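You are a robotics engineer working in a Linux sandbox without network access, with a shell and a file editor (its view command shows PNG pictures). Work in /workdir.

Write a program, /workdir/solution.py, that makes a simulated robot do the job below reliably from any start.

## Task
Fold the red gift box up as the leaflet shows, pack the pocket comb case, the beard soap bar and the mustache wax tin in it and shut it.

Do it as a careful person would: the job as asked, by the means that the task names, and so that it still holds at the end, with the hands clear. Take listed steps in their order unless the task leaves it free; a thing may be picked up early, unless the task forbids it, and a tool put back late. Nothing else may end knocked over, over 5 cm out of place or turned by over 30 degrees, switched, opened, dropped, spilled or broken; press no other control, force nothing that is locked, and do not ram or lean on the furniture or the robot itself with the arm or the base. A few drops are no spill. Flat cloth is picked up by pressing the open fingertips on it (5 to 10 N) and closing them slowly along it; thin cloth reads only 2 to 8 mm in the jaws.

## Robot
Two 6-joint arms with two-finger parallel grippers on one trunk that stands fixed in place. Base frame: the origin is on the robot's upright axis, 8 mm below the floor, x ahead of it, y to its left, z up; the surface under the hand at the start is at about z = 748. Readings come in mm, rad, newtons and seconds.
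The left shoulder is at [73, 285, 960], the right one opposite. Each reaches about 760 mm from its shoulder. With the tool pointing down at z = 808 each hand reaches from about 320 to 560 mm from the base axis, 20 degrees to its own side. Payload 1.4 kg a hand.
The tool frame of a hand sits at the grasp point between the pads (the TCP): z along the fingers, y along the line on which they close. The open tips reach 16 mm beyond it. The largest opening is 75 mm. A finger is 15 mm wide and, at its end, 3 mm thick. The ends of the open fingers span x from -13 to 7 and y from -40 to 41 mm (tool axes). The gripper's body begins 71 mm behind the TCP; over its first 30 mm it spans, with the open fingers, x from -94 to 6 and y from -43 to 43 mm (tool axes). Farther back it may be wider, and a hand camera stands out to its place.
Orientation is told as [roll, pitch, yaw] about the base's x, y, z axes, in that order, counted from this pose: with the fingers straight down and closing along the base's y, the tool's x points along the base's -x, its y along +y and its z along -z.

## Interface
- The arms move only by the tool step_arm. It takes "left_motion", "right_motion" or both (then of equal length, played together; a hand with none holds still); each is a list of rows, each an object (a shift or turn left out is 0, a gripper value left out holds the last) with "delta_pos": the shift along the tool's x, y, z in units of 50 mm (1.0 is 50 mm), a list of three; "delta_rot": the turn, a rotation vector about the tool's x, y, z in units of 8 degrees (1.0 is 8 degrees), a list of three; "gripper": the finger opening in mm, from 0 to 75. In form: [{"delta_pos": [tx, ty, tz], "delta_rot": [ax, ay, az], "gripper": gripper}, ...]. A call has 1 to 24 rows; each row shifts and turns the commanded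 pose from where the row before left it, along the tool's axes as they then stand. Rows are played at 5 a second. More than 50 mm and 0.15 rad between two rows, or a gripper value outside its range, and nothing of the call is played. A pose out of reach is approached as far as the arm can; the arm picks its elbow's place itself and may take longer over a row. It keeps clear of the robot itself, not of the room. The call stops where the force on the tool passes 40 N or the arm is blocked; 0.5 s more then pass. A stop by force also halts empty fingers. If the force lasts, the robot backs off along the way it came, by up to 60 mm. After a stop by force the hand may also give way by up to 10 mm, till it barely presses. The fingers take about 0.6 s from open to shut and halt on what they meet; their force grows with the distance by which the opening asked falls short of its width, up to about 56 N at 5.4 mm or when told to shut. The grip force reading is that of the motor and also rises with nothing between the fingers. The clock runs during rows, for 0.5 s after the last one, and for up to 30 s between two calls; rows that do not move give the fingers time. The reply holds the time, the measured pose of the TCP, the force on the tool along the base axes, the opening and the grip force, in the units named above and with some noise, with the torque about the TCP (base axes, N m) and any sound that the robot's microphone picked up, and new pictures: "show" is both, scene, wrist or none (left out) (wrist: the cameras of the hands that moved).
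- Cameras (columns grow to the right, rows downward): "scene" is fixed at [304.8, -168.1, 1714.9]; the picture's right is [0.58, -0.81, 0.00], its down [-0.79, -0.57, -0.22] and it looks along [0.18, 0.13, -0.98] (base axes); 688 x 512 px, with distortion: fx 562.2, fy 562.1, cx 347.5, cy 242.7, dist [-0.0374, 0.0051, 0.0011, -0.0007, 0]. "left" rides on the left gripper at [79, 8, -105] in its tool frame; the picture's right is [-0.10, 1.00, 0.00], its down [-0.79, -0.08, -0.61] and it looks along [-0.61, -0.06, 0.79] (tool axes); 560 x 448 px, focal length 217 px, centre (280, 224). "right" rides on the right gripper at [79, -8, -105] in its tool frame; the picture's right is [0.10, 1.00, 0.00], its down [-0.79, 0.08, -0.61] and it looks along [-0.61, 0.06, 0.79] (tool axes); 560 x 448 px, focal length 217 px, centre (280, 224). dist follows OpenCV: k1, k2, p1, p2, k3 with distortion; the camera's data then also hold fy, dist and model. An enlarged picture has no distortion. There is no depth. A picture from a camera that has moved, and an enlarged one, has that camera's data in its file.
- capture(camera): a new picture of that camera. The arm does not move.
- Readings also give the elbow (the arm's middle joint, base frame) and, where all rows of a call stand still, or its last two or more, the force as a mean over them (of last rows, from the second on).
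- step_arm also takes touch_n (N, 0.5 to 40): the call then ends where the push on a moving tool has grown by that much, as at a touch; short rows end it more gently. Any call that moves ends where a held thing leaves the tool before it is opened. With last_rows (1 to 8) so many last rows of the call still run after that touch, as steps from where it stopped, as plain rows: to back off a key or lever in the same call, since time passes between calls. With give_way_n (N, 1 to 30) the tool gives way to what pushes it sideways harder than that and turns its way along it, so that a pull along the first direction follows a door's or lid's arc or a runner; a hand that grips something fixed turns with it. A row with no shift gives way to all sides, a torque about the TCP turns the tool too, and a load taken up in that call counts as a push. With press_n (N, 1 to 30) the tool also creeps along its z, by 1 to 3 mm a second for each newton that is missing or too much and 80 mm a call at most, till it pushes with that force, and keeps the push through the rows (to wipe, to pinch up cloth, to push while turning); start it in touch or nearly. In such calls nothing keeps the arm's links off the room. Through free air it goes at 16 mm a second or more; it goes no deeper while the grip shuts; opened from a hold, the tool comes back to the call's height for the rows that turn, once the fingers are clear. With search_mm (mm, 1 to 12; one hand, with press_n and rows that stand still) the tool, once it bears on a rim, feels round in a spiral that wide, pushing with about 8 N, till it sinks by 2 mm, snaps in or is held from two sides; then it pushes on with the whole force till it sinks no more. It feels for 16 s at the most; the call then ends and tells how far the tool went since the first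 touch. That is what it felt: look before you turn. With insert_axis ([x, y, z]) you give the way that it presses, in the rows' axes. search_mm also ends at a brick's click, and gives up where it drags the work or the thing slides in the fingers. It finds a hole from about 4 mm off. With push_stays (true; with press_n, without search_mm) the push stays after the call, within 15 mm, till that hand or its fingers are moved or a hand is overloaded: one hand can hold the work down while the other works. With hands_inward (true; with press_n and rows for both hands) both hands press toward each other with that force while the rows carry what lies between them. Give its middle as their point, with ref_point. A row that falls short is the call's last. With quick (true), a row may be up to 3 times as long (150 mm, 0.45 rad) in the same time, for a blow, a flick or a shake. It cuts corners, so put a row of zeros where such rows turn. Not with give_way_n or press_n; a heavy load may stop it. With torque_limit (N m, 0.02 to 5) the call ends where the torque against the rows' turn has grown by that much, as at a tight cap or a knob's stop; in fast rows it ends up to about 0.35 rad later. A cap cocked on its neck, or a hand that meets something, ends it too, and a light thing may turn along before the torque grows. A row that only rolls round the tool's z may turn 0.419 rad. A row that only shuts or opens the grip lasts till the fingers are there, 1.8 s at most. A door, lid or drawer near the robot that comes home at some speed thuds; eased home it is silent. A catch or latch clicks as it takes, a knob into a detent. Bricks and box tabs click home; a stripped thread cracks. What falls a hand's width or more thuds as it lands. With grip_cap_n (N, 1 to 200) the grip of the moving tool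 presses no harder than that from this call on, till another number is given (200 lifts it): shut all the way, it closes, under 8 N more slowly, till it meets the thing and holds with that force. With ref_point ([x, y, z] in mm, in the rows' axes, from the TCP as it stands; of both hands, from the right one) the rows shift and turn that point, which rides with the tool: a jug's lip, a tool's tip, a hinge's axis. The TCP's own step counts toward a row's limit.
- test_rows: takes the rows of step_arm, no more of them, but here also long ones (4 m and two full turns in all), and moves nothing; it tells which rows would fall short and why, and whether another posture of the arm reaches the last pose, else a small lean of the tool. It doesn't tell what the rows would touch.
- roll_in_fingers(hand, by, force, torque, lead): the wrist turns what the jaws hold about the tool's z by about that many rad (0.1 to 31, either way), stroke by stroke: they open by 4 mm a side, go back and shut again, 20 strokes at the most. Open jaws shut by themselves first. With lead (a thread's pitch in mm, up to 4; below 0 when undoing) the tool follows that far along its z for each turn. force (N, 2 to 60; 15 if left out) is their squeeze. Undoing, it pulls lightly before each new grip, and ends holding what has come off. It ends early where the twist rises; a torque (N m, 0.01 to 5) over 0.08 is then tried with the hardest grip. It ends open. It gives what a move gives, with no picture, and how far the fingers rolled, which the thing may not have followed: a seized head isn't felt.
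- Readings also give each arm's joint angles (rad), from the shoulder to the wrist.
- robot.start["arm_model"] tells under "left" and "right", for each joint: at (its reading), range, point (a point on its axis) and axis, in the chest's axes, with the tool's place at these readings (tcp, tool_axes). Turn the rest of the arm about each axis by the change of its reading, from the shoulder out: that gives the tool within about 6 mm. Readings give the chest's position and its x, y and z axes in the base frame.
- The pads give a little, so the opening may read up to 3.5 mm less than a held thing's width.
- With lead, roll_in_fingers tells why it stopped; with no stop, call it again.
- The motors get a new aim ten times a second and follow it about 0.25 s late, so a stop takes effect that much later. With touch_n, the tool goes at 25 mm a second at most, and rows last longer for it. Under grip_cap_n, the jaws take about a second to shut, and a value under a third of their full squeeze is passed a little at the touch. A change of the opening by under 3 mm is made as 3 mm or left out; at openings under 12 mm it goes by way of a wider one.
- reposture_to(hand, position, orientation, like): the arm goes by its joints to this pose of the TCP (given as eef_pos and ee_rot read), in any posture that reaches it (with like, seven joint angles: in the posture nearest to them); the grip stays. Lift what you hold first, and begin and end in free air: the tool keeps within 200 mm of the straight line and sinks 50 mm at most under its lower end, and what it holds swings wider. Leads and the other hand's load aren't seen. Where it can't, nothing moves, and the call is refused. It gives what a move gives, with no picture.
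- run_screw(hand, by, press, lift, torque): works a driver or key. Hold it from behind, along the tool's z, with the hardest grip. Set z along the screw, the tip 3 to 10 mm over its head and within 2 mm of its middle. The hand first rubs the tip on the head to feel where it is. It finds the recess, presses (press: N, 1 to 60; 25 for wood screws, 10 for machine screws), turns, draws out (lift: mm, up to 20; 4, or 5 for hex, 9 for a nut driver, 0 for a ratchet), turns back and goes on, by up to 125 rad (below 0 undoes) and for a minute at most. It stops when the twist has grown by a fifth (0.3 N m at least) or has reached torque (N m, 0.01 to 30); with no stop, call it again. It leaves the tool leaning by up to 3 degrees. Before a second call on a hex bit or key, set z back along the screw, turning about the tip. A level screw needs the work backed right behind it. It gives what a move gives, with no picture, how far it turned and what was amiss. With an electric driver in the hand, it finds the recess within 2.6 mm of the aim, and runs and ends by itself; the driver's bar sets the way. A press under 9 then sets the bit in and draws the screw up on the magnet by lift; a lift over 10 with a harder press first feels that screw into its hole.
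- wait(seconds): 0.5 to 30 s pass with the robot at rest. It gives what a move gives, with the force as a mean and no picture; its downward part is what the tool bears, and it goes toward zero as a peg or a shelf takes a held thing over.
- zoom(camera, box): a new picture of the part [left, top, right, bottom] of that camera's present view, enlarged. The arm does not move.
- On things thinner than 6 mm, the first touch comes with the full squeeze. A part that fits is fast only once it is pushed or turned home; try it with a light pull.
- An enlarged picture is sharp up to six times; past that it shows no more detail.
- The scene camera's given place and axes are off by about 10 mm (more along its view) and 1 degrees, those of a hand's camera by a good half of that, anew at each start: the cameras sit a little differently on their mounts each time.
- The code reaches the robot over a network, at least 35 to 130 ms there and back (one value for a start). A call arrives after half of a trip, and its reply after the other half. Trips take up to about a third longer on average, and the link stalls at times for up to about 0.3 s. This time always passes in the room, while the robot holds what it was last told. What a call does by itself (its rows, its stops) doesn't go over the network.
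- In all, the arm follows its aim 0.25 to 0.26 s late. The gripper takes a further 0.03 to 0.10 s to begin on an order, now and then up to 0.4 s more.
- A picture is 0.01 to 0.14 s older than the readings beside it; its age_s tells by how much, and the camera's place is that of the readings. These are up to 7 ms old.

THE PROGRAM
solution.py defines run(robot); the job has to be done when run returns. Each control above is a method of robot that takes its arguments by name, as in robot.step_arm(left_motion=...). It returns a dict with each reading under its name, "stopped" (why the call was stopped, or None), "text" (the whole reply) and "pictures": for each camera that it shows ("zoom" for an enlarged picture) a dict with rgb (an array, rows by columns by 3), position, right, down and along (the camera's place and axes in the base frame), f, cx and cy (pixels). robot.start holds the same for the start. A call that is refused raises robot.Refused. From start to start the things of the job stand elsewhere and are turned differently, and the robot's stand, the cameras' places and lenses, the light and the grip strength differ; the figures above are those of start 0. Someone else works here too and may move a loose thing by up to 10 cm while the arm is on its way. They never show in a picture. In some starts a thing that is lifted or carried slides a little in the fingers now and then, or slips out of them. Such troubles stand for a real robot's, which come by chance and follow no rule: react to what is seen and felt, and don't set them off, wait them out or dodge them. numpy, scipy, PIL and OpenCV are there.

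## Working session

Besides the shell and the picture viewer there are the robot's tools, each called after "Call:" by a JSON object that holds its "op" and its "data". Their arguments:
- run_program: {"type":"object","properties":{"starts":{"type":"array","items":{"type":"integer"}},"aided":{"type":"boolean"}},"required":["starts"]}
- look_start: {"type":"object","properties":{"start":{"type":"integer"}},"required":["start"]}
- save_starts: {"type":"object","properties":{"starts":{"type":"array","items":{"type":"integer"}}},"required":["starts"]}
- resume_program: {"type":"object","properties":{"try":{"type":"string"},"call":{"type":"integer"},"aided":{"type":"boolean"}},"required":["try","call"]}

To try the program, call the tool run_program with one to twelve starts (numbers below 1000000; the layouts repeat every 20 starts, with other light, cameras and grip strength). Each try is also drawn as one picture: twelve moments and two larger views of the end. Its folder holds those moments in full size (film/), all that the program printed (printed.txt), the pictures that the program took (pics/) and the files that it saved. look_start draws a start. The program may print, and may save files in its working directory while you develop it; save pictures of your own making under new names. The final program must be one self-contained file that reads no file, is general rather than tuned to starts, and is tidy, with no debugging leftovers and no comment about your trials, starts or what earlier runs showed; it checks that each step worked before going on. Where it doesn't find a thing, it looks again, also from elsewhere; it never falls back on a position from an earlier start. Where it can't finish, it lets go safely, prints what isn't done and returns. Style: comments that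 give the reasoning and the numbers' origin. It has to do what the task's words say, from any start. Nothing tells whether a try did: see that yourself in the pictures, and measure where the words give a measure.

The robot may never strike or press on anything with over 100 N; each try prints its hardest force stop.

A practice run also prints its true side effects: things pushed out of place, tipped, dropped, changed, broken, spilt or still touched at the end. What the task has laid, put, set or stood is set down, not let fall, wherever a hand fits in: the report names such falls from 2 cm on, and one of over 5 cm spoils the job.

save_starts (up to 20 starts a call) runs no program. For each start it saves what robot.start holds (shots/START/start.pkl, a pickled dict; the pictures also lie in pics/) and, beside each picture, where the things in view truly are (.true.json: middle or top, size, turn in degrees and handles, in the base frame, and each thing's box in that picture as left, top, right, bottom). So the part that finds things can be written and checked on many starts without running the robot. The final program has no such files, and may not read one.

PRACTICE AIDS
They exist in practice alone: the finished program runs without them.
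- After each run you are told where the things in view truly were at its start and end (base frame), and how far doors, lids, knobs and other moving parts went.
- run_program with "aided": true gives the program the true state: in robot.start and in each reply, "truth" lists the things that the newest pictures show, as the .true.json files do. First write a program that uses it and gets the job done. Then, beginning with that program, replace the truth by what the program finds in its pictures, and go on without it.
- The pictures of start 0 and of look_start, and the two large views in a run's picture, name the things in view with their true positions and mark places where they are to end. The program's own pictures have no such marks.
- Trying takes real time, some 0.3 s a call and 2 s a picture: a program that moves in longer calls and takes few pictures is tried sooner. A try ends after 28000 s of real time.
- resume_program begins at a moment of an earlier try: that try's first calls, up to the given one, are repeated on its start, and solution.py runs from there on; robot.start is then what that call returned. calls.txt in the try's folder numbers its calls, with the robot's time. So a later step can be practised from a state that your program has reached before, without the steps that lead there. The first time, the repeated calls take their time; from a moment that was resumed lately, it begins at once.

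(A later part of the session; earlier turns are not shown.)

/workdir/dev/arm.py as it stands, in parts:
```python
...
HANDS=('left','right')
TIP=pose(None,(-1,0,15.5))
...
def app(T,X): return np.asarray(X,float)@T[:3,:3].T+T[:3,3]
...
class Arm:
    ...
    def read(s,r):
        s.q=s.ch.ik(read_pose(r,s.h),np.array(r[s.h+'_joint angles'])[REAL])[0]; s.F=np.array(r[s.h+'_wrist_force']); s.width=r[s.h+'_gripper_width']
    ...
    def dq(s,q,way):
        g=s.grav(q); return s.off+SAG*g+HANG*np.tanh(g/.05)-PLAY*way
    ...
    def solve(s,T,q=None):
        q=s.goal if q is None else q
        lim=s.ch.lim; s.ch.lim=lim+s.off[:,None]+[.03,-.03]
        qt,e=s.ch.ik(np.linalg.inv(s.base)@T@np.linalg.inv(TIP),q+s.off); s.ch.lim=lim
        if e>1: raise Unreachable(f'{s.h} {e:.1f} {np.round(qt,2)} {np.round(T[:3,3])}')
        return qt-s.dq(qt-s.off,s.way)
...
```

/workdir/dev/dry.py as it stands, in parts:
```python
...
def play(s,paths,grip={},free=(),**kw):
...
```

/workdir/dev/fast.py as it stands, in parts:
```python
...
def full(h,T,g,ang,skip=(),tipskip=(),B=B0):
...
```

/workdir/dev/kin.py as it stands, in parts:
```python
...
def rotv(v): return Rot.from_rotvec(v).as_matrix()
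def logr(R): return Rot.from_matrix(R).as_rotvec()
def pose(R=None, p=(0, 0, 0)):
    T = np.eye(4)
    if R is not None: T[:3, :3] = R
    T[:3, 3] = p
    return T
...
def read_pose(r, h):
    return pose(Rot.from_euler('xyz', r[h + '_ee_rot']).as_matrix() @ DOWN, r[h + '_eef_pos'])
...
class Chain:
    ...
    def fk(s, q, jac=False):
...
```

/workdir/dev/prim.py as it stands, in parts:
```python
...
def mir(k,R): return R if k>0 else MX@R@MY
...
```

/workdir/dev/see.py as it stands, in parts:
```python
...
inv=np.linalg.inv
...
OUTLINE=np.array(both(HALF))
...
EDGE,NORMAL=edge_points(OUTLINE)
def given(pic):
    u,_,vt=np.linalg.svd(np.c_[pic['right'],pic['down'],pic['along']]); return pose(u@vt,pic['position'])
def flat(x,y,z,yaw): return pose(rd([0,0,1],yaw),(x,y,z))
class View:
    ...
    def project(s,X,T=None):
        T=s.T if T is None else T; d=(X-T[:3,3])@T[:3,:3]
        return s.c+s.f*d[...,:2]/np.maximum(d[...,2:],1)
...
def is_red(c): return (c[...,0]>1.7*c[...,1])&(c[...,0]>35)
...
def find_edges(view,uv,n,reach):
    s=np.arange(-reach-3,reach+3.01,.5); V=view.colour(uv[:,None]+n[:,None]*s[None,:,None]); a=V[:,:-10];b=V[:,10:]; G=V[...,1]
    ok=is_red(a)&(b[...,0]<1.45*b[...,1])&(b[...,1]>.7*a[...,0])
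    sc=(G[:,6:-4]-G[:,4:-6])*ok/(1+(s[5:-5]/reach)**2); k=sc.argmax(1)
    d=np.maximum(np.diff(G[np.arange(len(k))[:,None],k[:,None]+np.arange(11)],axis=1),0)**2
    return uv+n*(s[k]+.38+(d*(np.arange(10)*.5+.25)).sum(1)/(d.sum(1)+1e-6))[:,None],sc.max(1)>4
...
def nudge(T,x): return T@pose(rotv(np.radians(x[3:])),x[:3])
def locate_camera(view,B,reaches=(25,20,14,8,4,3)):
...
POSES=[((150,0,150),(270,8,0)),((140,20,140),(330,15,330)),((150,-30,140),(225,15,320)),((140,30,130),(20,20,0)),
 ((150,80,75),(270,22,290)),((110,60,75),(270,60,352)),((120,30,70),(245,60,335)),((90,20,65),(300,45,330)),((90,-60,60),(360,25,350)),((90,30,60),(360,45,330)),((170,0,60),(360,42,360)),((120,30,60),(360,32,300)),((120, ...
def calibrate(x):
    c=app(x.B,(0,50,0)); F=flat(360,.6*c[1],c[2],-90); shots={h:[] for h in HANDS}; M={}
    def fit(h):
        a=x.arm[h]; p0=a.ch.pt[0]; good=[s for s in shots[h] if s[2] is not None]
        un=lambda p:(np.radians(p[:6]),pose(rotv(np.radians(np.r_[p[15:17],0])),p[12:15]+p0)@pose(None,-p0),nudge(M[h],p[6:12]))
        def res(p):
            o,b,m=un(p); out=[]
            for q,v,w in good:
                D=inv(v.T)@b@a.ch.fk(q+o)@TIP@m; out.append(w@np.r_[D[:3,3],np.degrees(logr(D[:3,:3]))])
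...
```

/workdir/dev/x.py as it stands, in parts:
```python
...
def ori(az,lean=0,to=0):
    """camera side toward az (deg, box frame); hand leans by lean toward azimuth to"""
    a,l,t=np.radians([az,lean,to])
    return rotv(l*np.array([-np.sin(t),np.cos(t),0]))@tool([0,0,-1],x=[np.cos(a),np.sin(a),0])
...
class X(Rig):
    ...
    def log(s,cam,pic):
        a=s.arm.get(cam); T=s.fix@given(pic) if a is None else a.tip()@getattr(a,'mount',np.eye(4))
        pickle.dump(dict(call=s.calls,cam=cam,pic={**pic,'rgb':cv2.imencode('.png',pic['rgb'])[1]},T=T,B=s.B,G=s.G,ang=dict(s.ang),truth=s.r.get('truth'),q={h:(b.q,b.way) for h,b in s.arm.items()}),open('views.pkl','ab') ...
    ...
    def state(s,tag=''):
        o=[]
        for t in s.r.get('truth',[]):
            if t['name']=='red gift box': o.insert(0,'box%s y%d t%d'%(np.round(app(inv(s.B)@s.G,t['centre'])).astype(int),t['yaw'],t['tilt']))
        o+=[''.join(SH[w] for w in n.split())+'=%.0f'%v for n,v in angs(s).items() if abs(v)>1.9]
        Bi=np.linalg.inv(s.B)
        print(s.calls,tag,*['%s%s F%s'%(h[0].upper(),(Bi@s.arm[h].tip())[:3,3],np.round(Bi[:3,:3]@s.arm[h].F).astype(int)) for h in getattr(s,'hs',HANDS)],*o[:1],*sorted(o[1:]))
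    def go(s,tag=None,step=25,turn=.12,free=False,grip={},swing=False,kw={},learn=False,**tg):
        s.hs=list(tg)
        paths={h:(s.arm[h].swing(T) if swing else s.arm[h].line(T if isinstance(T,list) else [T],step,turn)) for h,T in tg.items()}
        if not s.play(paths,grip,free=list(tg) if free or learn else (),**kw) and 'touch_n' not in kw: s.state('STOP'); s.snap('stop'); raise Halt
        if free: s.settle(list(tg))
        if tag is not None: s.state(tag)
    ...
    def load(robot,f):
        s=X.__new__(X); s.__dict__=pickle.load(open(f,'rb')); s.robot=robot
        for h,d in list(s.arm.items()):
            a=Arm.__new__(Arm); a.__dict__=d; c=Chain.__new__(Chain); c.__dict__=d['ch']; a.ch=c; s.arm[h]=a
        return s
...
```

```bash
cd /workdir/dev && cat viz.py dry.py fast.py ovl.py mont.py cal4.py cal5.py cal6.py cal7.py
```

```text
import sys,pickle,cv2
sys.path.insert(0,'/workdir/dev')
from kin import *
from scipy.spatial import ConvexHull
for f in ('arm','x','box'): exec(open(f'/workdir/dev/{f}.py').read())
del print
ST=pickle.load(open('/workdir/shots/2/start.pkl','rb'))
ARM={h:Arm(h,ST) for h in HANDS}
SEC=[(0,-7,7,0,3),(30,-33,7,1.2,10),(57,-57,7,2.5,21),(73,-90,7,3,29),(80,-93,7,3,29)]
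def cyl(a,b,r):
    d=unit(b-a);e=unit(np.cross(d,[.3,.5,.81]));f=np.cross(d,e)
    return np.array([p+r*(e*np.cos(t)+f*np.sin(t)) for p in (a,b) for t in np.arange(10)*np.pi/5])
def bx(lo,hi): return np.array([[x,y,z] for x in (lo[0],hi[0]) for y in (lo[1],hi[1]) for z in (lo[2],hi[2])],float)
def hand(T,g,h):
    H=[]
    for s in (1,-1):
        for A in zip(SEC,SEC[1:]): H.append(np.array([[x,s*(g/2+y),-d] for d,x0,x1,y0,y1 in A for x in (x0,x1) for y in (y0,y1)],float))
    s=1 if h=='left' else -1
    H+=[bx((-93,-43,-102),(7,43,-80)),cyl(np.array([-43,0,-102.]),np.array([-43,0,-160.]),29),bx((-20,s*8-5,-132),(80,s*8+5,-122)),bx((75,s*9-12,-143),(102,s*9+12,-115))]
    return [app(T,p) for p in H]
def links(h,q):
    T,J,P=ARM[h].ch.fk(q,True);A=J[3:].T; w=app(T,[-44,0,-167.]); d=unit(P[4]-w)
    return [cyl(w-d*32,w+d*85,31),cyl(P[3]-A[3]*38,P[3]+A[3]*38,33),cyl(P[3],w+d*45,28),cyl(P[2],P[3],30),cyl(P[1],P[2],35)]
def panels(B,ang):
    F=fold(ang); return {n:app(B@F[n],[(u,v,z) for u,v in PANELS[n][3] for z in (0,2)]) for n in PANELS}
def dist(A,Bp):
    x=A[0]-Bp[0]
    for _ in range(60):
        s=A[np.argmin(A@x)]-Bp[np.argmax(Bp@x)]; d=x-s; gap=x@d
        if gap<1e-2*np.linalg.norm(x)*10 or x@x<.25: break
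        x=x-min(1,gap/(d@d))*d
    return np.linalg.norm(x)
def mind(As,Bs):
    c=lambda P:(P.mean(0),np.linalg.norm(P-P.mean(0),axis=1).max())
    ca=[c(a) for a in As];cb=[c(b) for b in Bs];best=(1e9,)
    for l,i,j in sorted((np.linalg.norm(a[0]-b[0])-a[1]-b[1],i,j) for i,a in enumerate(ca) for j,b in enumerate(cb)):
        if l>best[0]: break
        best=min(best,(round(float(dist(As[i],Bs[j])),1),i,j))
    return best
def render(objs,c,az,el,sc=1.3,W=520,H=420):
    az,el=np.radians([az,el]); e=np.array([np.cos(az)*np.cos(el),np.sin(az)*np.cos(el),np.sin(el)]); r=np.array([-np.sin(az),np.cos(az),0]); u=np.cross(e,r)
    im=np.full((H,W,3),225,np.uint8);Z=np.full((H,W),-1e9); yy,xx=np.mgrid[:H,:W]
    for P,col in objs:
        Q=np.c_[W/2+sc*(P-c)@r,H/2-sc*(P-c)@u,sc*(P-c)@e]; hl=ConvexHull(Q,qhull_options='QJ')
        for t,n in zip(hl.simplices,hl.equations):
            if n[2]<.02: continue
            x0,y0=np.clip(Q[t,:2].min(0).astype(int),0,[W,H]);x1,y1=np.clip(Q[t,:2].max(0).astype(int)+2,0,[W,H])
            if x1<=x0 or y1<=y0: continue
            m=np.zeros((y1-y0,x1-x0),np.uint8);cv2.fillConvexPoly(m,np.round(Q[t,:2]-[x0,y0]).astype(np.int32),1); sl=np.s_[y0:y1,x0:x1]
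            z=np.clip(-(n[0]*xx[sl]+n[1]*yy[sl]+n[3])/n[2],Q[t,2].min(),Q[t,2].max());m=(m>0)&(z>Z[sl]);Z[sl][m]=z[m]
            im[sl][m]=np.array(col)*(.6+.4*(n[:3]@unit([.4,-.6,.7])))
    return im
def scene(B,ang,name='',views=((200,25),(180,89)),**hs):
    objs=[(P,(60,60,230) if 'ear' not in n and 'wing' not in n else (60,150,250)) for n,P in panels(B,ang).items()];parts={};txt=name
    for h,(T,g) in hs.items():
        a=ARM[h]; T=B@T; q,e=a.ch.ik(T@np.linalg.inv(TIP),a.ch.q0*[1,1,1,1,1,0]); parts[h]=hand(T,g,h)+links(h,q)
        objs+=[(P,(200,130,90) if h=='left' else (110,190,110)) for P in parts[h]]
        mg=np.minimum(q-a.ch.lim[:,0],a.ch.lim[:,1]-q)
        txt+=f' | {h[0]} ik{e:.0f} j{mg.argmin()+1}:{np.degrees(mg.min()):.0f} low{min(P[:,2].min() for P in parts[h][1:4]+parts[h][5:])-B[2,3]:.0f} body{mind(parts[h][:-2],[bx((-150,-450,600),(130,450,830))])[0]-42:.0f}'
    if len(parts)==2: txt+=f' gap{mind(parts["left"],parts["right"])}'
    print(txt)
    im=np.hstack([render(objs,app(B,[0,20,70]),*v) for v in views]) if views else None
    if views: cv2.putText(im,name,(5,15),0,.5,(0,0,0))
    return im
def show(ims,c=2):
    while len(ims)%c: ims.append(ims[0]*0)
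    cv2.imwrite('/workdir/v/a.png',np.vstack([np.hstack(ims[i:i+c]) for i in range(0,len(ims),c)]))
def BB(x,y,yaw=-90): return pose(rotv([0,0,np.radians(yaw)]),[x,y,740])
# dry run of ../solution.py (experiments): checks reach, body and arm gaps, renders tagged steps
import sys,os,viz
from kin import *
os.makedirs('/tmp/dry',exist_ok=True); os.chdir('/tmp/dry')
G={'__name__':'sol'}; exec(open('/workdir/solution.py').read(),G)
G['print']=lambda *a:None
X=G['X']; Rig=G['Rig']; ims=[]; want=sys.argv[1:]
def parts(s,h,q,g):
    a=s.arm[h]; T=a.tip(q); qt=q+a.dq(q,a.way)
    return viz.hand(T,g,h)+[viz.app(a.base,P) for P in viz.links(h,qt)]
def bodygap(ps):
    P=np.vstack(ps[:-2]); return np.hypot(np.maximum(P[:,0]-130,0),np.maximum(P[:,2]-830,0)).min()-42
def play(s,paths,grip={},free=(),**kw):
    n=max([len(p) for p in paths.values()]+[1]); gap=(999,);body=999;low=999;mg=(999,)
    for k in range(n):
        for h,p in paths.items():
            a=s.arm[h]
            if p: a.goal,a.force,a.g=p[min(k,len(p)-1)]; a.q=a.goal
            m=np.degrees(np.minimum(a.q-a.ch.lim[:,0],a.ch.lim[:,1]-a.q)); mg=min(mg,(round(m.min()),h[0]+str(m.argmin()+1)))
        for h in grip: s.arm[h].g=grip[h]
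        if k%3==2 or k==n-1:
            pp={h:parts(s,h,a.q,a.g) for h,a in s.arm.items()}
            gap=min(gap,viz.mind(pp['left'],pp['right'])); body=min(body,*[bodygap(p) for p in pp.values()])
            low=min(low,*[min(P[:,2].min() for P in p[6:])-s.B[2,3] for p in pp.values()])
    s.info=f'rows {n} joint {mg} gap {gap} body {body:.0f} low {low:.0f}'; s.pp=pp
    if gap[0]<15 or body<10 or low<10 or mg[0]<4: print('   WARN',s.info)
    return True
def state(s,tag=''):
    ang=getattr(s,'ang',{}); pn=viz.panels(s.B,ang); hit=[]
    for h in s.pp:
        for n,P in pn.items():
            d=viz.mind(s.pp[h],[P])
            if d[0]<6 and n!='base': hit.append(f'{h[0]}{d[1]}:{n}={d[0]:.0f}')
    print(tag,s.info,*hit)
    if tag.strip() in want:
        objs=[(P,(60,60,230) if 'ear' not in n and 'wing' not in n else (60,150,250)) for n,P in pn.items()]+[(P,(200,130,90) if h=='left' else (110,190,110)) for h in s.pp for P in s.pp[h]]
        im=np.hstack([viz.render(objs,viz.app(s.B,[0,20,70]),*v,sc=1.1,W=420,H=330) for v in eval(os.environ.get('V','((200,25),(180,89))'))]); viz.cv2.putText(im,tag,(5,15),0,.5,(0,0,0)); ims.append(im)
Rig.play=play; Rig.settle=lambda *a,**k:None; X.state=state; X.snap=X.save=lambda *a,**k:None
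X.wait=lambda s,t,tag=None:None
G['hz']=G['look']=lambda *a,**k:None
G['angs']=lambda x:{}
def drag(x,goal,*a,**k):
    d0(x,goal,*a,**k,n=1); x.B=pose(rotv([0,0,np.radians(goal[2])]),[goal[0],goal[1],x.B[2,3]])
d0=G.get('drag'); G['drag']=drag
class R: start=viz.ST
try: G['run'](R)
finally:
    if ims: viz.show(ims)
from srch import *
from scipy.spatial import ConvexHull
from functools import lru_cache
def eqs(P):
    return np.unique(np.round(ConvexHull(P).equations,4),axis=0)
@lru_cache(None)
def heq(g,h): return [eqs(P) for P in hand(np.eye(4),g,h)+[cyl(np.array([-44,0,-135.]),np.array([-44,0,-200.]),40)]]
def samp(poly):
    P=np.array(poly,float); out=[np.linspace(a,b,int(np.linalg.norm(b-a)/5)+2) for a,b in zip(P,np.roll(P,-1,0))]
    G=np.mgrid[P[:,0].min():P[:,0].max():7,P[:,1].min():P[:,1].max():7].reshape(2,-1).T
    out.append(G[[cv2.pointPolygonTest(P.astype('f'),tuple(p),False)>0 for p in G]]); o=np.vstack(out); return np.c_[o,np.ones(len(o))]
SP={n:samp(PANELS[n][3]) for n in PANELS}
def clear(h,T,g,ang,skip=(),tipskip=()):
    F=fold(ang); Ti=np.linalg.inv(T); best=(99,'')
    for n in PANELS:
        if n in skip or n=='base' or F[n][2,2]>.995 and abs(F[n][2,3])<3: continue
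        X_=app(Ti@F[n],SP[n])
        for i,E in enumerate(heq(g,h)):
            if n in tipskip and i in (0,4): continue
            best=min(best,(round(float((X_@E[:,:3].T+E[:,3]).max(1).min()-1),1),f'{i}:{n}'))
    return best
def opt(f,x0,sig,n=25,pop=16,seed=0):
    rs=np.random.RandomState(seed); x0=np.array(x0,float); b=f(x0); sig=np.array(sig,float)
    with mp.Pool() as p:
        for i in range(n):
            C=[np.round(x0+sig*rs.randn(len(x0))*(rs.rand(len(x0))<.5)*(1-.7*i/n)) for _ in range(pop)]
            for c,r in zip(C,p.map(f,C)):
                if r[0]>b[0]: x0,b=c,r
    print(x0.astype(int).tolist(),round(b[0],1)); [print('  ',l) for l in b[1]]
def soft(v): return -np.log(np.exp(-np.array(v)/3).sum())*3
def full(h,T,g,ang,skip=(),tipskip=(),B=B0):
    P,d=parts(h,T,g,B); cl=clear(h,T,g,ang,skip,tipskip); F=fold(ang)
    for i in (12,13,14):
        a,b=P[i][:10].mean(0),P[i][10:].mean(0); r=np.linalg.norm(P[i][0]-a); L=np.linalg.norm(b-a); e=(b-a)/L
        for n in ('lid','tuck','left wing','right wing'):
            X_=app(B@F[n],SP[n])-a; t=X_@e; rr=np.linalg.norm(X_-t[:,None]*e,axis=1)-r; tt=np.abs(t-L/2)-L/2
            cl=min(cl,(round(float(np.where((rr>0)&(tt>0),np.hypot(rr,tt),np.maximum(rr,tt)).min()),1),f'{i}:{n}'))
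    return P,d,cl
# overlay the arm model on a run's picture: ovl.py run call picture ...
from viz import *
import json
from top import sproj
PAR=pickle.load(open('par2.pkl','rb'))
def jl(run):
    f=open(f'../runs/{run}/jl.pkl','rb');D={}
    while True:
        try: c=pickle.load(f); D[c[0]]=c
        except EOFError: return D
ims=[]
for run,call,pic in zip(*[iter(sys.argv[1:])]*3):
    c=jl(run)[int(call)]; p=json.load(open(f'../runs/{run}/pics/{pic}.json')) if 'zoom' in pic else ST['pictures']['scene']; im=cv2.imread(f'../runs/{run}/pics/{pic}.png'); k=1.15 if 'zoom' in pic else 3
    im=cv2.resize((255*(im/255)**.7).astype(np.uint8),None,fx=k,fy=k,interpolation=cv2.INTER_CUBIC)
    B=pickle.load(open('cal2.pkl','rb'))[0]
    for h in ('right',):
        a=ARM[h]; a.off,a.base,a.mount=PAR[2,h]; q=c[1][h][2]; T=a.tip(q)
        for P in hand(T,0,h)+[app(a.base,P) for P in links(h,q+a.dq(q,a.way))][:2]:
            cv2.polylines(im,[cv2.convexHull((sproj(p,app(pickle.load(open("sc2.pkl","rb")),P))*k).astype(np.int32))],True,(0,255,0),1)
    if k==3: u,v=(sproj(p,T[:3,3]+[-20,-40,60])*3).astype(int); im=im[max(0,v-294):max(0,v-294)+589,u-395:u+396]
    ims.append(im[:580,:780])
show(ims)
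import sys
from PIL import Image, ImageDraw
import os
# usage: mont.py cols width files...
c=int(sys.argv[1]); w=int(sys.argv[2]); fs=sys.argv[3:]
h=int(w*0.78)
M=Image.new('RGB',(c*w,h*((len(fs)+c-1)//c)))
for i,f in enumerate(fs):
    im=Image.open(f).convert('RGB'); s=min(w/im.width,h/im.height); im=im.resize((int(im.width*s),int(im.height*s)),Image.LANCZOS)
    g=float(os.environ.get('G',1))
    if g!=1: im=im.point(lambda v:int(255*(v/255)**g))
    ImageDraw.Draw(im).text((3,3),os.path.basename(f)[:-4],fill=(255,255,0))
    M.paste(im,((i%c)*w,(i//c)*h))
M.save('/workdir/v/a.png')
from cal2 import *
nh=len(HALF)
rows=[];rhs=[]
for st in (2,4):
    B,D,am=pickle.load(open(f'cal{st}.pkl','rb'))
    p=dict(f=217,cx=280,cy=224)
    for o in D:
        if o[5]<90 or o[6]>.15: continue
        S,m,n,I,e=o[7]; k=np.abs(e)<1; S,m,n,I=S[k],m[k],n[k],I[k]; C=o[4]
        f=lambda x,S=S:((proj(p,pose(rotv(x[3:]/100)@C[:3,:3],C[:3,3]+x[:3]),app(B,S))-m)*n).sum(1)
        r0=f(np.zeros(6)); J=np.array([(f(np.eye(6)[i]*.01)-r0)/.01 for i in range(6)]).T
        a,b=OUT[I],OUT[I+1]; t=np.linalg.norm(S[:,:2]-a,axis=1)/np.linalg.norm(b-a,axis=1)
        K=np.zeros((len(S),2*nh+2))
        g=[(f(np.zeros(6),S+np.eye(3)[i]*.01)-r0)/.01 for i in range(3)]
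        for j,w in ((I,1-t),(I+1,t)):
            jj=np.where(j<nh,j,2*nh-1-j); sg=np.where(j<nh,1,-1)
            K[np.arange(len(S)),2*jj]+=g[0]*w*sg; K[np.arange(len(S)),2*jj+1]+=g[1]*w
        K[:,-1]=1; K[:,-2]=g[2]*(S[:,2]>0)
        Pj=np.eye(len(S))-J@np.linalg.pinv(J); rows.append(Pj@K); rhs.append(-Pj@r0)
A=np.vstack(rows); b=np.concatenate(rhs)
x=np.linalg.solve(A.T@A+.3*np.eye(A.shape[1]),A.T@b); print(b.std(),(A@x-b).std(),x[-2:])
print([tuple(np.round(v,1).tolist()) for v in np.array(HALF)+x[:-2].reshape(-1,2)])
from cal2 import *
for st,h in ((2,'left'),(2,'right'),(4,'right')):
    B,D,am=pickle.load(open(f'cal{st}.pkl','rb'))
    L=pickle.load(open(f'../runs/005_start{st}/log.pkl','rb'))
    ch=Chain(am[h]); d=[x for x in D if x[0]==h and x[5]>70 and x[6]<.15 and x[8]>0]
    Q=[np.array(x[1])[REAL] for x in d]; G=[grav(ch,q) for q in Q]
    Ms=[np.linalg.inv(x[2])@x[3] for x in d]
    # direction of last motion
    Dr=[]
    for x,q in zip(d,Q):
        A=L[x[8]-1][0][h];Bc=L[x[8]][0][h]; qq=np.array(L[x[8]-1][1][h+'_joint angles'])[REAL]; pl=np.zeros(6)
        for t in np.linspace(0,1,15):
            qn=ch.ik(between(A,Bc,t),qq)[0]; pl=np.clip(pl+(qn-qq)/.01,-1,1); qq=qn
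        Dr.append(pl)
    def res(x,mode,js=False):
        out=[]
        for q,g,o,M,dr in zip(Q,G,d,Ms,Dr):
            dq=x[:6]+x[12:18]*g+x[18:24]*np.tanh(g/.05)*[0,0,0,1,1,1]
            if mode&1: dq+=x[30:36]*dr
            T=ch.fk(q+np.radians(dq)); To=o[4]@np.linalg.inv(Ms[0]@pose(rotv(np.radians(x[9:12])),x[6:9]))
            if mode&2: T=pose(rotv(np.radians(x[27:30])*[1,1,0]),x[24:27]+ch.pt[0])@pose(None,-ch.pt[0])@T
            out.append(np.r_[T[:3,3]-To[:3,3],np.degrees(logr(T[:3,:3]@To[:3,:3].T))*3] if not js else np.degrees(ch.ik(To,q)[0]-q))
        return np.array(out)
    for mode in (0,1,2,3):
        r=least_squares(lambda x:np.r_[res(x,mode).ravel(),x*.1],np.zeros(36),loss='soft_l1')
        print(st,h,len(d),mode,'mad',np.median(np.abs(res(r.x,mode)),0)*1.5,*([r.x[:6],r.x[6:12],'\n     ',r.x[12:18],r.x[18:24],r.x[24:30],r.x[30:]] if mode>2 else []))
    if (st,h)==(2,'left'):
        E=res(r.x,3,True)
        for j in (0,3,4,5):
            k=np.argsort([g[j] if j else dr[j] for g,dr in zip(G,Dr)]); print('j',j,' '.join('%.2f/%+.0f:%.1f'%(G[i][j],Dr[i][j],E[i,j]) for i in k))
from cal2 import *
PAR={}
for st,h in ((2,'left'),(2,'right'),(4,'left'),(4,'right')):
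    B,D,am=pickle.load(open(f'cal{st}.pkl','rb'))
    L=pickle.load(open(f'../runs/005_start{st}/log.pkl','rb'))
    ch=Chain(am[h]); d=[x for x in D if x[0]==h and x[8]>0]
    Q=np.array([np.array(x[1])[REAL] for x in d]); G=np.array([grav(ch,q) for q in Q]);Dr=[];E=[]
    for x,q in zip(d,Q):
        A=L[x[8]-1][0][h];Bc=L[x[8]][0][h]; qq=np.array(L[x[8]-1][1][h+'_joint angles'])[REAL]; pl=np.zeros(6)
        for t in np.linspace(0,1,15):
            qn=ch.ik(between(A,Bc,t),qq)[0]; pl=np.clip(pl+(qn-qq)/.01,-1,1); qq=qn
        Dr.append(pl);E.append(np.degrees(qq-q))
    Dr=np.array(Dr);E=np.array(E)
    o=[]
    for j in range(6):
        A=np.c_[np.ones(len(E)),Dr[:,j],G[:,j]]; c=np.linalg.solve(A.T@A+.01*np.eye(3),A.T@E[:,j]); o.append(f'{c} {(A@c-E[:,j]).std():.2f}')
    print(st,h,' '.join(o))
    k=[i for i,x in enumerate(d) if x[5]>70 and x[6]<.15]; M=np.linalg.inv(d[0][2])@d[0][3]
    def model(x,q,g,dr):
        return pose(rotv(np.radians(x[27:30])*[1,1,0]),x[24:27]+ch.pt[0])@pose(None,-ch.pt[0])@ch.fk(q+np.radians(x[:6]+x[12:18]*g+x[18:24]*np.tanh(g/.05)*[0,0,0,1,1,1]+x[30:36]*dr))
    def res(x):
        out=[]
        for i in k:
            T=model(x,Q[i],G[i],Dr[i]); To=d[i][4]@np.linalg.inv(M@pose(rotv(np.radians(x[9:12])),x[6:9]))
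            out.append(np.r_[T[:3,3]-To[:3,3],np.degrees(logr(T[:3,:3]@To[:3,:3].T))*3])
        return np.array(out)
    x=least_squares(lambda x:np.r_[res(x).ravel(),x*.1],np.zeros(36),loss='soft_l1').x
    PAR[st,h]=(x,M)
    Mt=M@pose(rotv(np.radians(x[9:12])),x[6:9])
    print('   start err',model(x,ch.q0,grav(ch,ch.q0),0)[:3,3]-ch.T0[:3,3],'tips',proj(L[0][1]['pictures'][h],Mt,np.array([[7,-39,16],[7,39,16.]])).ravel())
    im=L[0][1]['pictures'][h]['rgb'][170:260,180:400]; im=cv2.resize(im,None,fx=4,fy=4,interpolation=cv2.INTER_CUBIC)
    for uv in proj(L[0][1]['pictures'][h],Mt,np.array([[7,-37.5,16],[7,37.5,16.],[7,-40.5,16],[7,40.5,16.],[-8,-37.5,16],[-8,37.5,16.]])): cv2.circle(im,tuple(int(round(v)) for v in (uv-[180,170]+.5)*4-.5),2,(0,255,0),-1)
    cv2.imwrite(f'../v/t{st}{h}.png',im[...,::-1])
pickle.dump(PAR,open('par.pkl','wb'))
cv2.imwrite('../v/a.png',np.vstack([np.hstack([cv2.imread(f'../v/t{st}{h}.png') for h in ('left','right')]) for st in (2,4)]))
from cal1 import *
exec(open('arm.py').read())
PAR={}
for st,h in ((2,'left'),(2,'right')):
    B,D,am=pickle.load(open(f'cal{st}.pkl','rb'))
    L=pickle.load(open(f'../runs/005_start{st}/log.pkl','rb'))
    a=Arm(h,L[0][1]); ch=a.ch; d=[x for x in D if x[0]==h and x[8]>0 and x[5]>70 and x[6]<.15]
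    Q=[];M=np.linalg.inv(d[0][2]@TIP)@d[0][3]
    for x in d:
        A=L[x[8]-1][0][h];Bc=L[x[8]][0][h]; qq=np.array(L[x[8]-1][1][h+'_joint angles'])[REAL]; pl=np.zeros(6)
        for t in np.linspace(0,1,15):
            qn=ch.ik(between(A,Bc,t),qq)[0]; pl=np.clip(pl+(qn-qq)/.01,-1,1); qq=qn
        a.read(L[x[8]][1]); Q.append(a.q+a.dq(a.q,pl))
    un=lambda x:(np.radians(x[:6]),pose(rotv(np.radians(np.r_[x[15:17],0])),x[12:15]+ch.pt[0])@pose(None,-ch.pt[0]),M@pose(rotv(np.radians(x[9:12])),x[6:9]))
    def res(x):
        o,b,m=un(x); out=[]
        for q,dd in zip(Q,d):
            T=b@ch.fk(q+o)@TIP; To=dd[4]@np.linalg.inv(m); out.append(np.r_[T[:3,3]-To[:3,3],np.degrees(logr(T[:3,:3]@To[:3,:3].T))*3])
        return np.array(out)
    x=least_squares(lambda x:np.r_[res(x).ravel(),x*.1],np.zeros(17),loss='soft_l1').x
    print(x,np.median(np.abs(res(x)),0)*1.5); PAR[st,h]=un(x)
pickle.dump(PAR,open('par2.pkl','wb'))
```

View /workdir/start0/pics/000_scene.png

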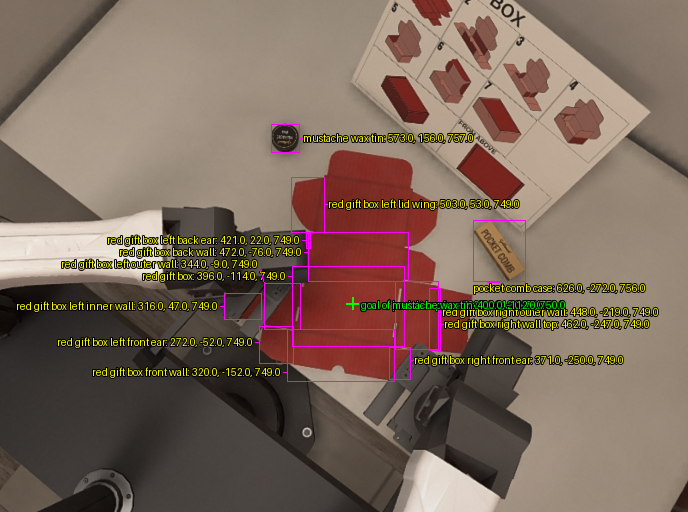

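```bash
cd /workdir/dev && cat > lv.py <<'E'
# load logged views
import pickle,cv2,sys,numpy as np,builtins,os
sys.path.insert(0,'/workdir/dev')
from kin import *
for f in ('arm','x','box','see'): exec(open(f'/workdir/dev/{f}.py').read())
print=builtins.print
def views(run):
    f=open(f'/workdir/runs/{run}/views.pkl','rb');D=[]
    while True:
        try:
            c=pickle.load(f); c['pic']['rgb']=cv2.imdecode(c['pic']['rgb'],1); D.append(c)
        except EOFError: return D
def sheet(ims,c,w=None,name='a'):
    if w: ims=[cv2.resize(i,(w,int(w*.8)),interpolation=cv2.INTER_AREA) for i in ims]
    while len(ims)%c: ims.append(ims[0]*0)
    cv2.imwrite(f'/workdir/v/{name}.png',np.vstack([np.hstack(ims[i:i+c]) for i in range(0,len(ims),c)])[...,::-1])
E
python3 - <<'E'
import os; os.chdir('/workdir/dev')
exec(open('lv.py').read())
D=views('046_start7'); print([(d['call'],d['cam']) for d in D])
ims=[]
for d in D:
    if d['cam']=='scene': continue
    v=View(d['pic'],d['T']); im=d['pic']['rgb'].copy()
    for uv in v.project(app(d['B'],EDGE),given(d['pic'])): cv2.circle(im,tuple(int(np.clip(a,-99,999)) for a in uv),2,(0,255,0),-1)
    ims.append(im)
sheet(ims[:20],5,320)
E
```

```text
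[(2, 'scene'), (3, 'scene'), (5, 'left'), (5, 'right'), (7, 'left'), (7, 'right'), (9, 'left'), (9, 'right'), (12, 'left'), (12, 'right'), (14, 'left'), (14, 'right'), (16, 'left'), (16, 'right'), (18, 'left'), (18, 'right'), (20, 'left'), (20, 'right'), (22, 'left'), (22, 'right'), (24, 'left'), (24, 'right'), (26, 'left'), (26, 'right'), (28, 'left'), (28, 'right'), (30, 'left'), (30, 'right'), (32, 'left'), (32, 'right'), (34, 'scene')]
```

View /workdir/v/a.png

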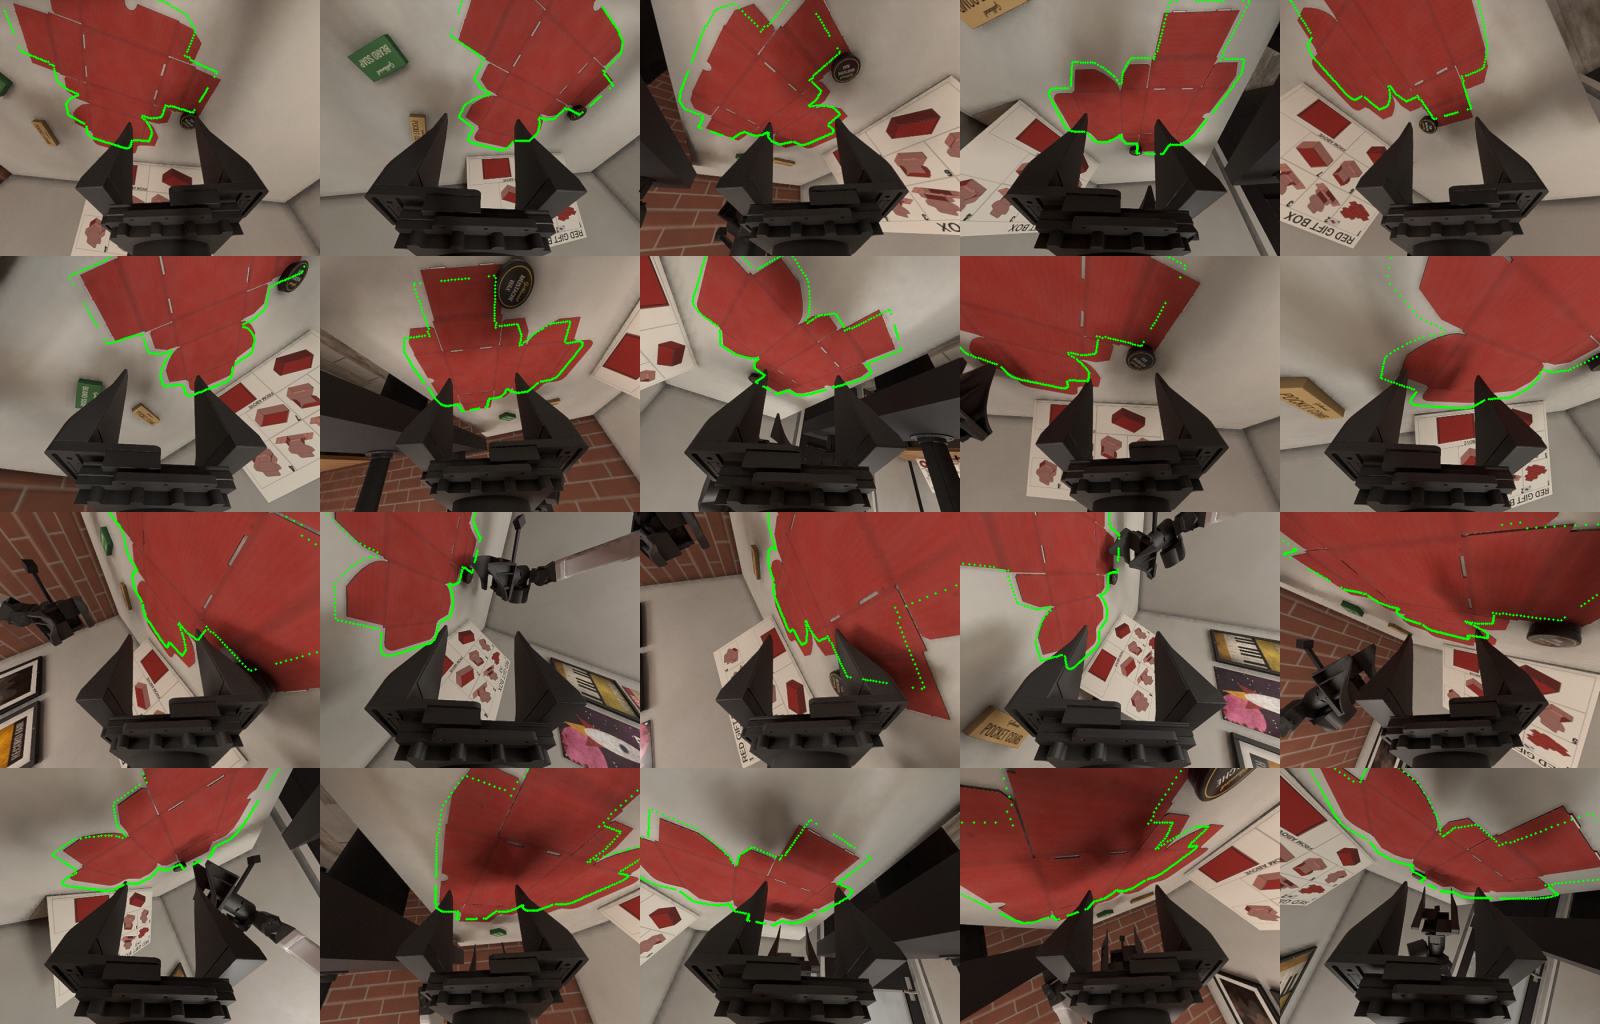

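```bash
cd /workdir/dev && python3 - <<'E'
s=open('see.py').read()
i=s.index('def calibrate')
s=s[:i]+'''from scipy.spatial import cKDTree
def red_rim(view,n=260):
    """points where the largest red patch meets the table, with their outward normals (pixels)"""
    red=cv2.morphologyEx(is_red(view.rgb).astype('u1'),cv2.MORPH_CLOSE,np.ones((3,3)))
    cs=cv2.findContours(red,cv2.RETR_EXTERNAL,cv2.CHAIN_APPROX_NONE)[0]
    if not cs: return np.zeros((0,2)),np.zeros((0,2))
    c=max(cs,key=cv2.contourArea)[:,0].astype(float); t=np.roll(c,-4,0)-np.roll(c,4,0); k=slice(0,None,max(3,len(c)//n))
    nr=(t[:,::-1]*[-1,1]/(np.linalg.norm(t,axis=1)[:,None]+1e-9))[k]; m,g=find_edges(view,c[k],nr,2)
    return m[g],nr[g]
def on_plane(view,uv,T,z=0):
    d=np.c_[(uv-view.c)/view.f,np.ones(len(uv))]@T[:3,:3].T
    return T[:3,3]+d*((z-T[2,3])/np.minimum(d[:,2],-.02))[:,None]
PRIOR=np.array([1,1,1,4,4,4,6,6,6,1,1,1,25,25,15,1.5,1.5])
class Calibration:
    def __init__(s,arm,B,M): s.arm=arm; s.B=B; s.M=M; s.p=np.zeros(17); s.shots=[]
    def unpack(s,p):
        p0=s.arm.ch.pt[0]
        return np.radians(p[:6]),pose(rotv(np.radians(np.r_[p[15:17],0])),p[12:15]+p0)@pose(None,-p0),nudge(s.M,p[6:12])
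    def cameras(s,p):
        o,b,m=s.unpack(p); return [b@s.arm.ch.fk(q+o)@TIP@m for q,*_ in s.shots]
    def add(s,q,pic):
        v=View(pic,None); s.shots.append((q,v,*red_rim(v)))
    def rough(s,scales):
        for sc in scales:
            tree=cKDTree(np.c_[EDGE,NORMAL*(10+2*sc)]); pairs=[]
            for T,(q,v,uv,n) in zip(s.cameras(s.p),s.shots):
                T=inv(s.B)@T; X=on_plane(v,uv,T,1); t=on_plane(v,uv+n[:,::-1]*[1,-1],T,1)-X; N=np.cross(t,[0,0,1]); N/=np.linalg.norm(N,axis=1)[:,None]+1e-9
                d,j=tree.query(np.c_[X,N*(10+2*sc)]); g=d<10+4*sc; px=np.abs(((on_plane(v,uv+n,T,1)-X)*N).sum(1))
                pairs.append((v,uv[g],EDGE[j[g]],NORMAL[j[g]],sc*(.5+.5*px[g])))
            def res(p): return np.concatenate([((on_plane(v,uv,inv(s.B)@T,1)-E)*N).sum(1)/w for T,(v,uv,E,N,w) in zip(s.cameras(p),pairs)])
            r=res(s.p); J=np.array([(res(s.p+e*1e-3)-r)/1e-3 for e in np.eye(17)]).T; w=.3/(1+r**2)
            s.p=s.p-np.linalg.solve(J.T*w@J+np.diag(PRIOR**-2.),J.T@(w*r)+s.p/PRIOR**2)
        s.arm.off,s.arm.base,s.arm.mount=s.unpack(s.p)
        return (np.abs(r)<1).sum()/sum(len(t[2]) for t in s.shots)
    def fine(s):
        W=[]
        for T,(q,v,*_) in zip(s.cameras(s.p),s.shots):
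            v.T=T; cov=locate_camera(v,s.B,(6,4,3)); W.append(np.zeros((6,6)) if cov is None else inv(np.linalg.cholesky(cov+np.diag([.4,.4,.4,.1,.1,.1])**2)))
        def res(p):
            D=[inv(t[1].T)@T for T,t in zip(s.cameras(p),s.shots)]
            return np.r_[np.ravel([w@np.r_[d[:3,3],np.degrees(logr(d[:3,:3]))] for w,d in zip(W,D)]),p/PRIOR]
        r=least_squares(res,s.p,loss='soft_l1',f_scale=2); s.p=r.x; s.arm.off,s.arm.base,s.arm.mount=s.unpack(s.p); s.cov=inv(r.jac.T@r.jac)
        return sum(w.any() for w in W),np.sqrt(np.mean(r.fun[:-17]**2))
def calibrate(x):
    c=app(x.B,(0,50,0)); F=flat(360,.6*c[1],c[2],-90); C={}
    for i,(p,o) in enumerate(POSES):
        x.go(swing=True,**{h:F@pose(mir(k,ori(*o)),np.multiply(p,(k,1,1))) for h,k in zip(HANDS,(-1,1))},learn=True)
        x.play({h:[] for h in HANDS},show='wrist')
        for h,a in x.arm.items():
            pic=x.r['pictures'][h]; x.log(h,pic)
            if i==0: C[h]=Calibration(a,x.B,inv(read_pose(x.r,h)@TIP)@given(pic))
            C[h].add(a.q+a.dq(a.q,a.way)-a.off,pic)
            if i==3: print(h,C[h].rough([40,40,30,30,20,20,14,10,7,5,3,2,2]))
    for h in HANDS: print(h,C[h].rough([10,7,5,3,2,2]),C[h].fine(),C[h].p)
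    S=pose(None,np.mean([a.ch.pt[0]-app(a.base,a.ch.pt[0]) for a in x.arm.values()],0))
    x.B=S@x.B; x.fix=S@x.fix
    for a in x.arm.values(): a.base=S@a.base
'''
open('see.py','w').write(s)
E
cat > t1.py <<'E'
exec(open('/workdir/dev/lv.py').read())
import time
for st in (7,11,13):
    D=views(f'046_start{st}'); S=pickle.load(open(f'../shots/{st}/start.pkl','rb'))
    for h in HANDS:
        a=Arm(h,S); d=[d for d in D if d['cam']==h]; t=time.time()
        C=Calibration(a,d[0]['B'],inv(a.ch.fk(d[0]['q'][h][0])@TIP)@given(d[0]['pic']))
        for i,e in enumerate(d):
            q,w=e['q'][h]; C.add(q+a.dq(q,w)-a.off,e['pic'])
            if i==3: print(st,h,'%.2f'%C.rough([40,40,30,30,20,20,14,10,7,5,3,2,2]),C.p)
        if len(d)>4: print(len(d),'%.2f'%C.rough([10,7,5,3,2,2]),C.fine(),C.p,'%.1fs'%(time.time()-t)); print('    sd',np.sqrt(np.diag(C.cov)))
E
python3 t1.py
```

```text
7 left 0.96 [  0.1  -0.1  -0.7   2.3   2.3  -0.2  -4.9  -5.2  -1.8   0.1  -0.1   0.3   0.8 -27.7  13.6  -0.5   0.1]
14 0.93 (np.int64(14), np.float64(0.7001776437914228)) [  1.    0.4  -0.5   2.6   1.6   0.7  -4.3  -4.1  -4.1   0.    0.    0.3   6.1 -22.3   9.4  -0.1  -1. ] 0.8s
    sd [0.1 0.3 0.2 0.1 0.1 0.9 2.1 0.4 0.4 0.  0.6 0.7 0.7 0.5 0.8 0.1 0.2]
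7 right 0.96 [ -1.   -0.2  -0.3  -1.8  -1.7   0.7  -0.7   1.3   6.4   0.5  -0.    0.1 -16.6 -19.3   7.9  -0.1  -1.1]
14 0.95 (np.int64(14), np.float64(0.589000661347773)) [ -0.8   0.2  -0.   -2.6  -1.9   1.   -0.7  -0.6   7.8   0.4  -0.1   0.1 -17.6 -22.2  14.7  -0.3  -1. ] 0.7s
    sd [0.1 0.2 0.2 0.1 0.1 0.9 1.9 0.3 0.3 0.  0.6 0.7 0.6 0.5 0.8 0.1 0.2]
11 left 0.92 [  0.4  -0.1   0.    0.5   1.3   0.9  -8.8  -1.1   9.5  -0.6  -0.1   0.5 -34.3  -2.3  -0.2  -0.8   0.1]
11 right 0.69 [  0.1  -0.1  -0.   -2.1   1.5  -4.5   1.4  -4.6   1.1  -0.4   0.   -0.4 -46.8   4.7  -0.7  -0.3  -0.9]
13 left 0.93 [-0.9  0.1 -0.1 -0.9  0.2  4.2  0.3  1.8  8.5  0.8 -0.4 -0.7 -9.4  4.  -6.4 -0.  -0.2]
11 0.73 (np.int64(10), np.float64(11.652334242957675)) [-0.7  0.6 -0.5 -0.3 -0.1  4.4  1.5  1.5  9.4  0.7 -0.3 -0.7 -8.9  5.8 -8.   0.1 -1.1] 0.6s
    sd [0.1 0.3 0.3 0.2 0.1 1.  2.  0.6 0.6 0.1 0.6 0.8 1.  0.7 1.  0.1 0.3]
13 right 0.95 [ 0.3 -0.1  0.3 -0.8 -1.9 -1.8  4.4 -2.3 -2.8  0.5  0.8  0.2 -0.5  3.8 -6.  -0.1 -0.9]
11 0.78 (np.int64(10), np.float64(11.099977927151281)) [ 0.1  0.5  1.2 -1.4 -2.  -1.8  4.8  1.5 -6.2  0.6  0.8  0.1  1.6  5.1 -9.1  0.2 -1.7] 0.8s
    sd [0.1 0.4 0.3 0.1 0.1 1.  2.1 0.6 0.6 0.1 0.6 0.8 1.1 0.9 1.3 0.1 0.3]
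```

```bash
cd /workdir/dev && cat > lay.py <<'E'
exec(open('/workdir/dev/lv.py').read())
import json,glob
ims=[]
for st in range(20):
    T={}
    for f in glob.glob(f'../shots/{st}/pics/*.true.json'):
        d=json.load(open(f)); 
        for t in (d if isinstance(d,list) else d.get('things',d)): T[t['name']]=t
    if st==0: print([ (k,v) for k,v in T.items() if not k.startswith('red gift box ')])
    im=np.full((270,400,3),235,'u1'); px=lambda P:np.int32(np.c_[200-np.array(P)[:,1]/2.8-25,290-np.array(P)[:,0]/2.8])
    b=T['red gift box']; B=flat(*b['centre'][:2],0,b['yaw']); cv2.fillPoly(im,[px(app(B,np.c_[OUTLINE,0*OUTLINE[:,0]]))],(200,60,60))
    for n,(l,w),c in (('pocket comb case',(105,34),(180,140,60)),('beard soap bar',(72,46),(40,130,60)),('mustache wax tin',(46,46),(0,0,0))):
        if n in T: t=T[n]; cv2.fillPoly(im,[px(app(flat(*t['centre'],t['yaw']),[(l/2,w/2,0),(-l/2,w/2,0),(-l/2,-w/2,0),(l/2,-w/2,0)]))],c)
    for xx in (200,400,600): cv2.polylines(im,[px([(xx,-700),(xx,700)])],0,(160,160,160))
    for yy in (-285,0,285): cv2.polylines(im,[px([(0,yy),(900,yy)])],0,(160,160,160))
    cv2.putText(im,f"{st} {int(b['centre'][0])},{int(b['centre'][1])} {b['yaw']:.0f}",(4,16),0,.55,(0,0,0)); im[:,-2:]=0; im[-2:]=0; ims.append(im)
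sheet(ims,4)
E
python3 lay.py
```

```text
[('red gift box', {'name': 'red gift box', 'centre': [396.0, -114.0, 749.0], 'size': [176.0, 112.0, 2.0], 'yaw': -63.0, 'tilt': 0, 'foot_top_z': [748.0, 750.0], 'box': [156, 154, 279, 238]}), ('pocket comb case', {'name': 'pocket comb case', 'centre': [626.0, -272.0, 756.0], 'size': [105.0, 34.0, 16.0], 'yaw': -112.0, 'tilt': 0, 'foot_top_z': [748.0, 764.0]}), ('beard soap bar', {'name': 'beard soap bar', 'centre': [349.0, -385.0, 757.0], 'size': [72.0, 46.0, 19.0], 'yaw': 56.0, 'tilt': 0, 'foot_top_z': [748.0, 767.0], 'box': [8, 186, 75, 229]}), ('mustache wax tin', {'name': 'mustache wax tin', 'centre': [573.0, 156.0, 757.0], 'size': [51.0, 51.0, 18.0], 'yaw': 122.0, 'tilt': 0, 'foot_top_z': [748.0, 766.0]})]
```

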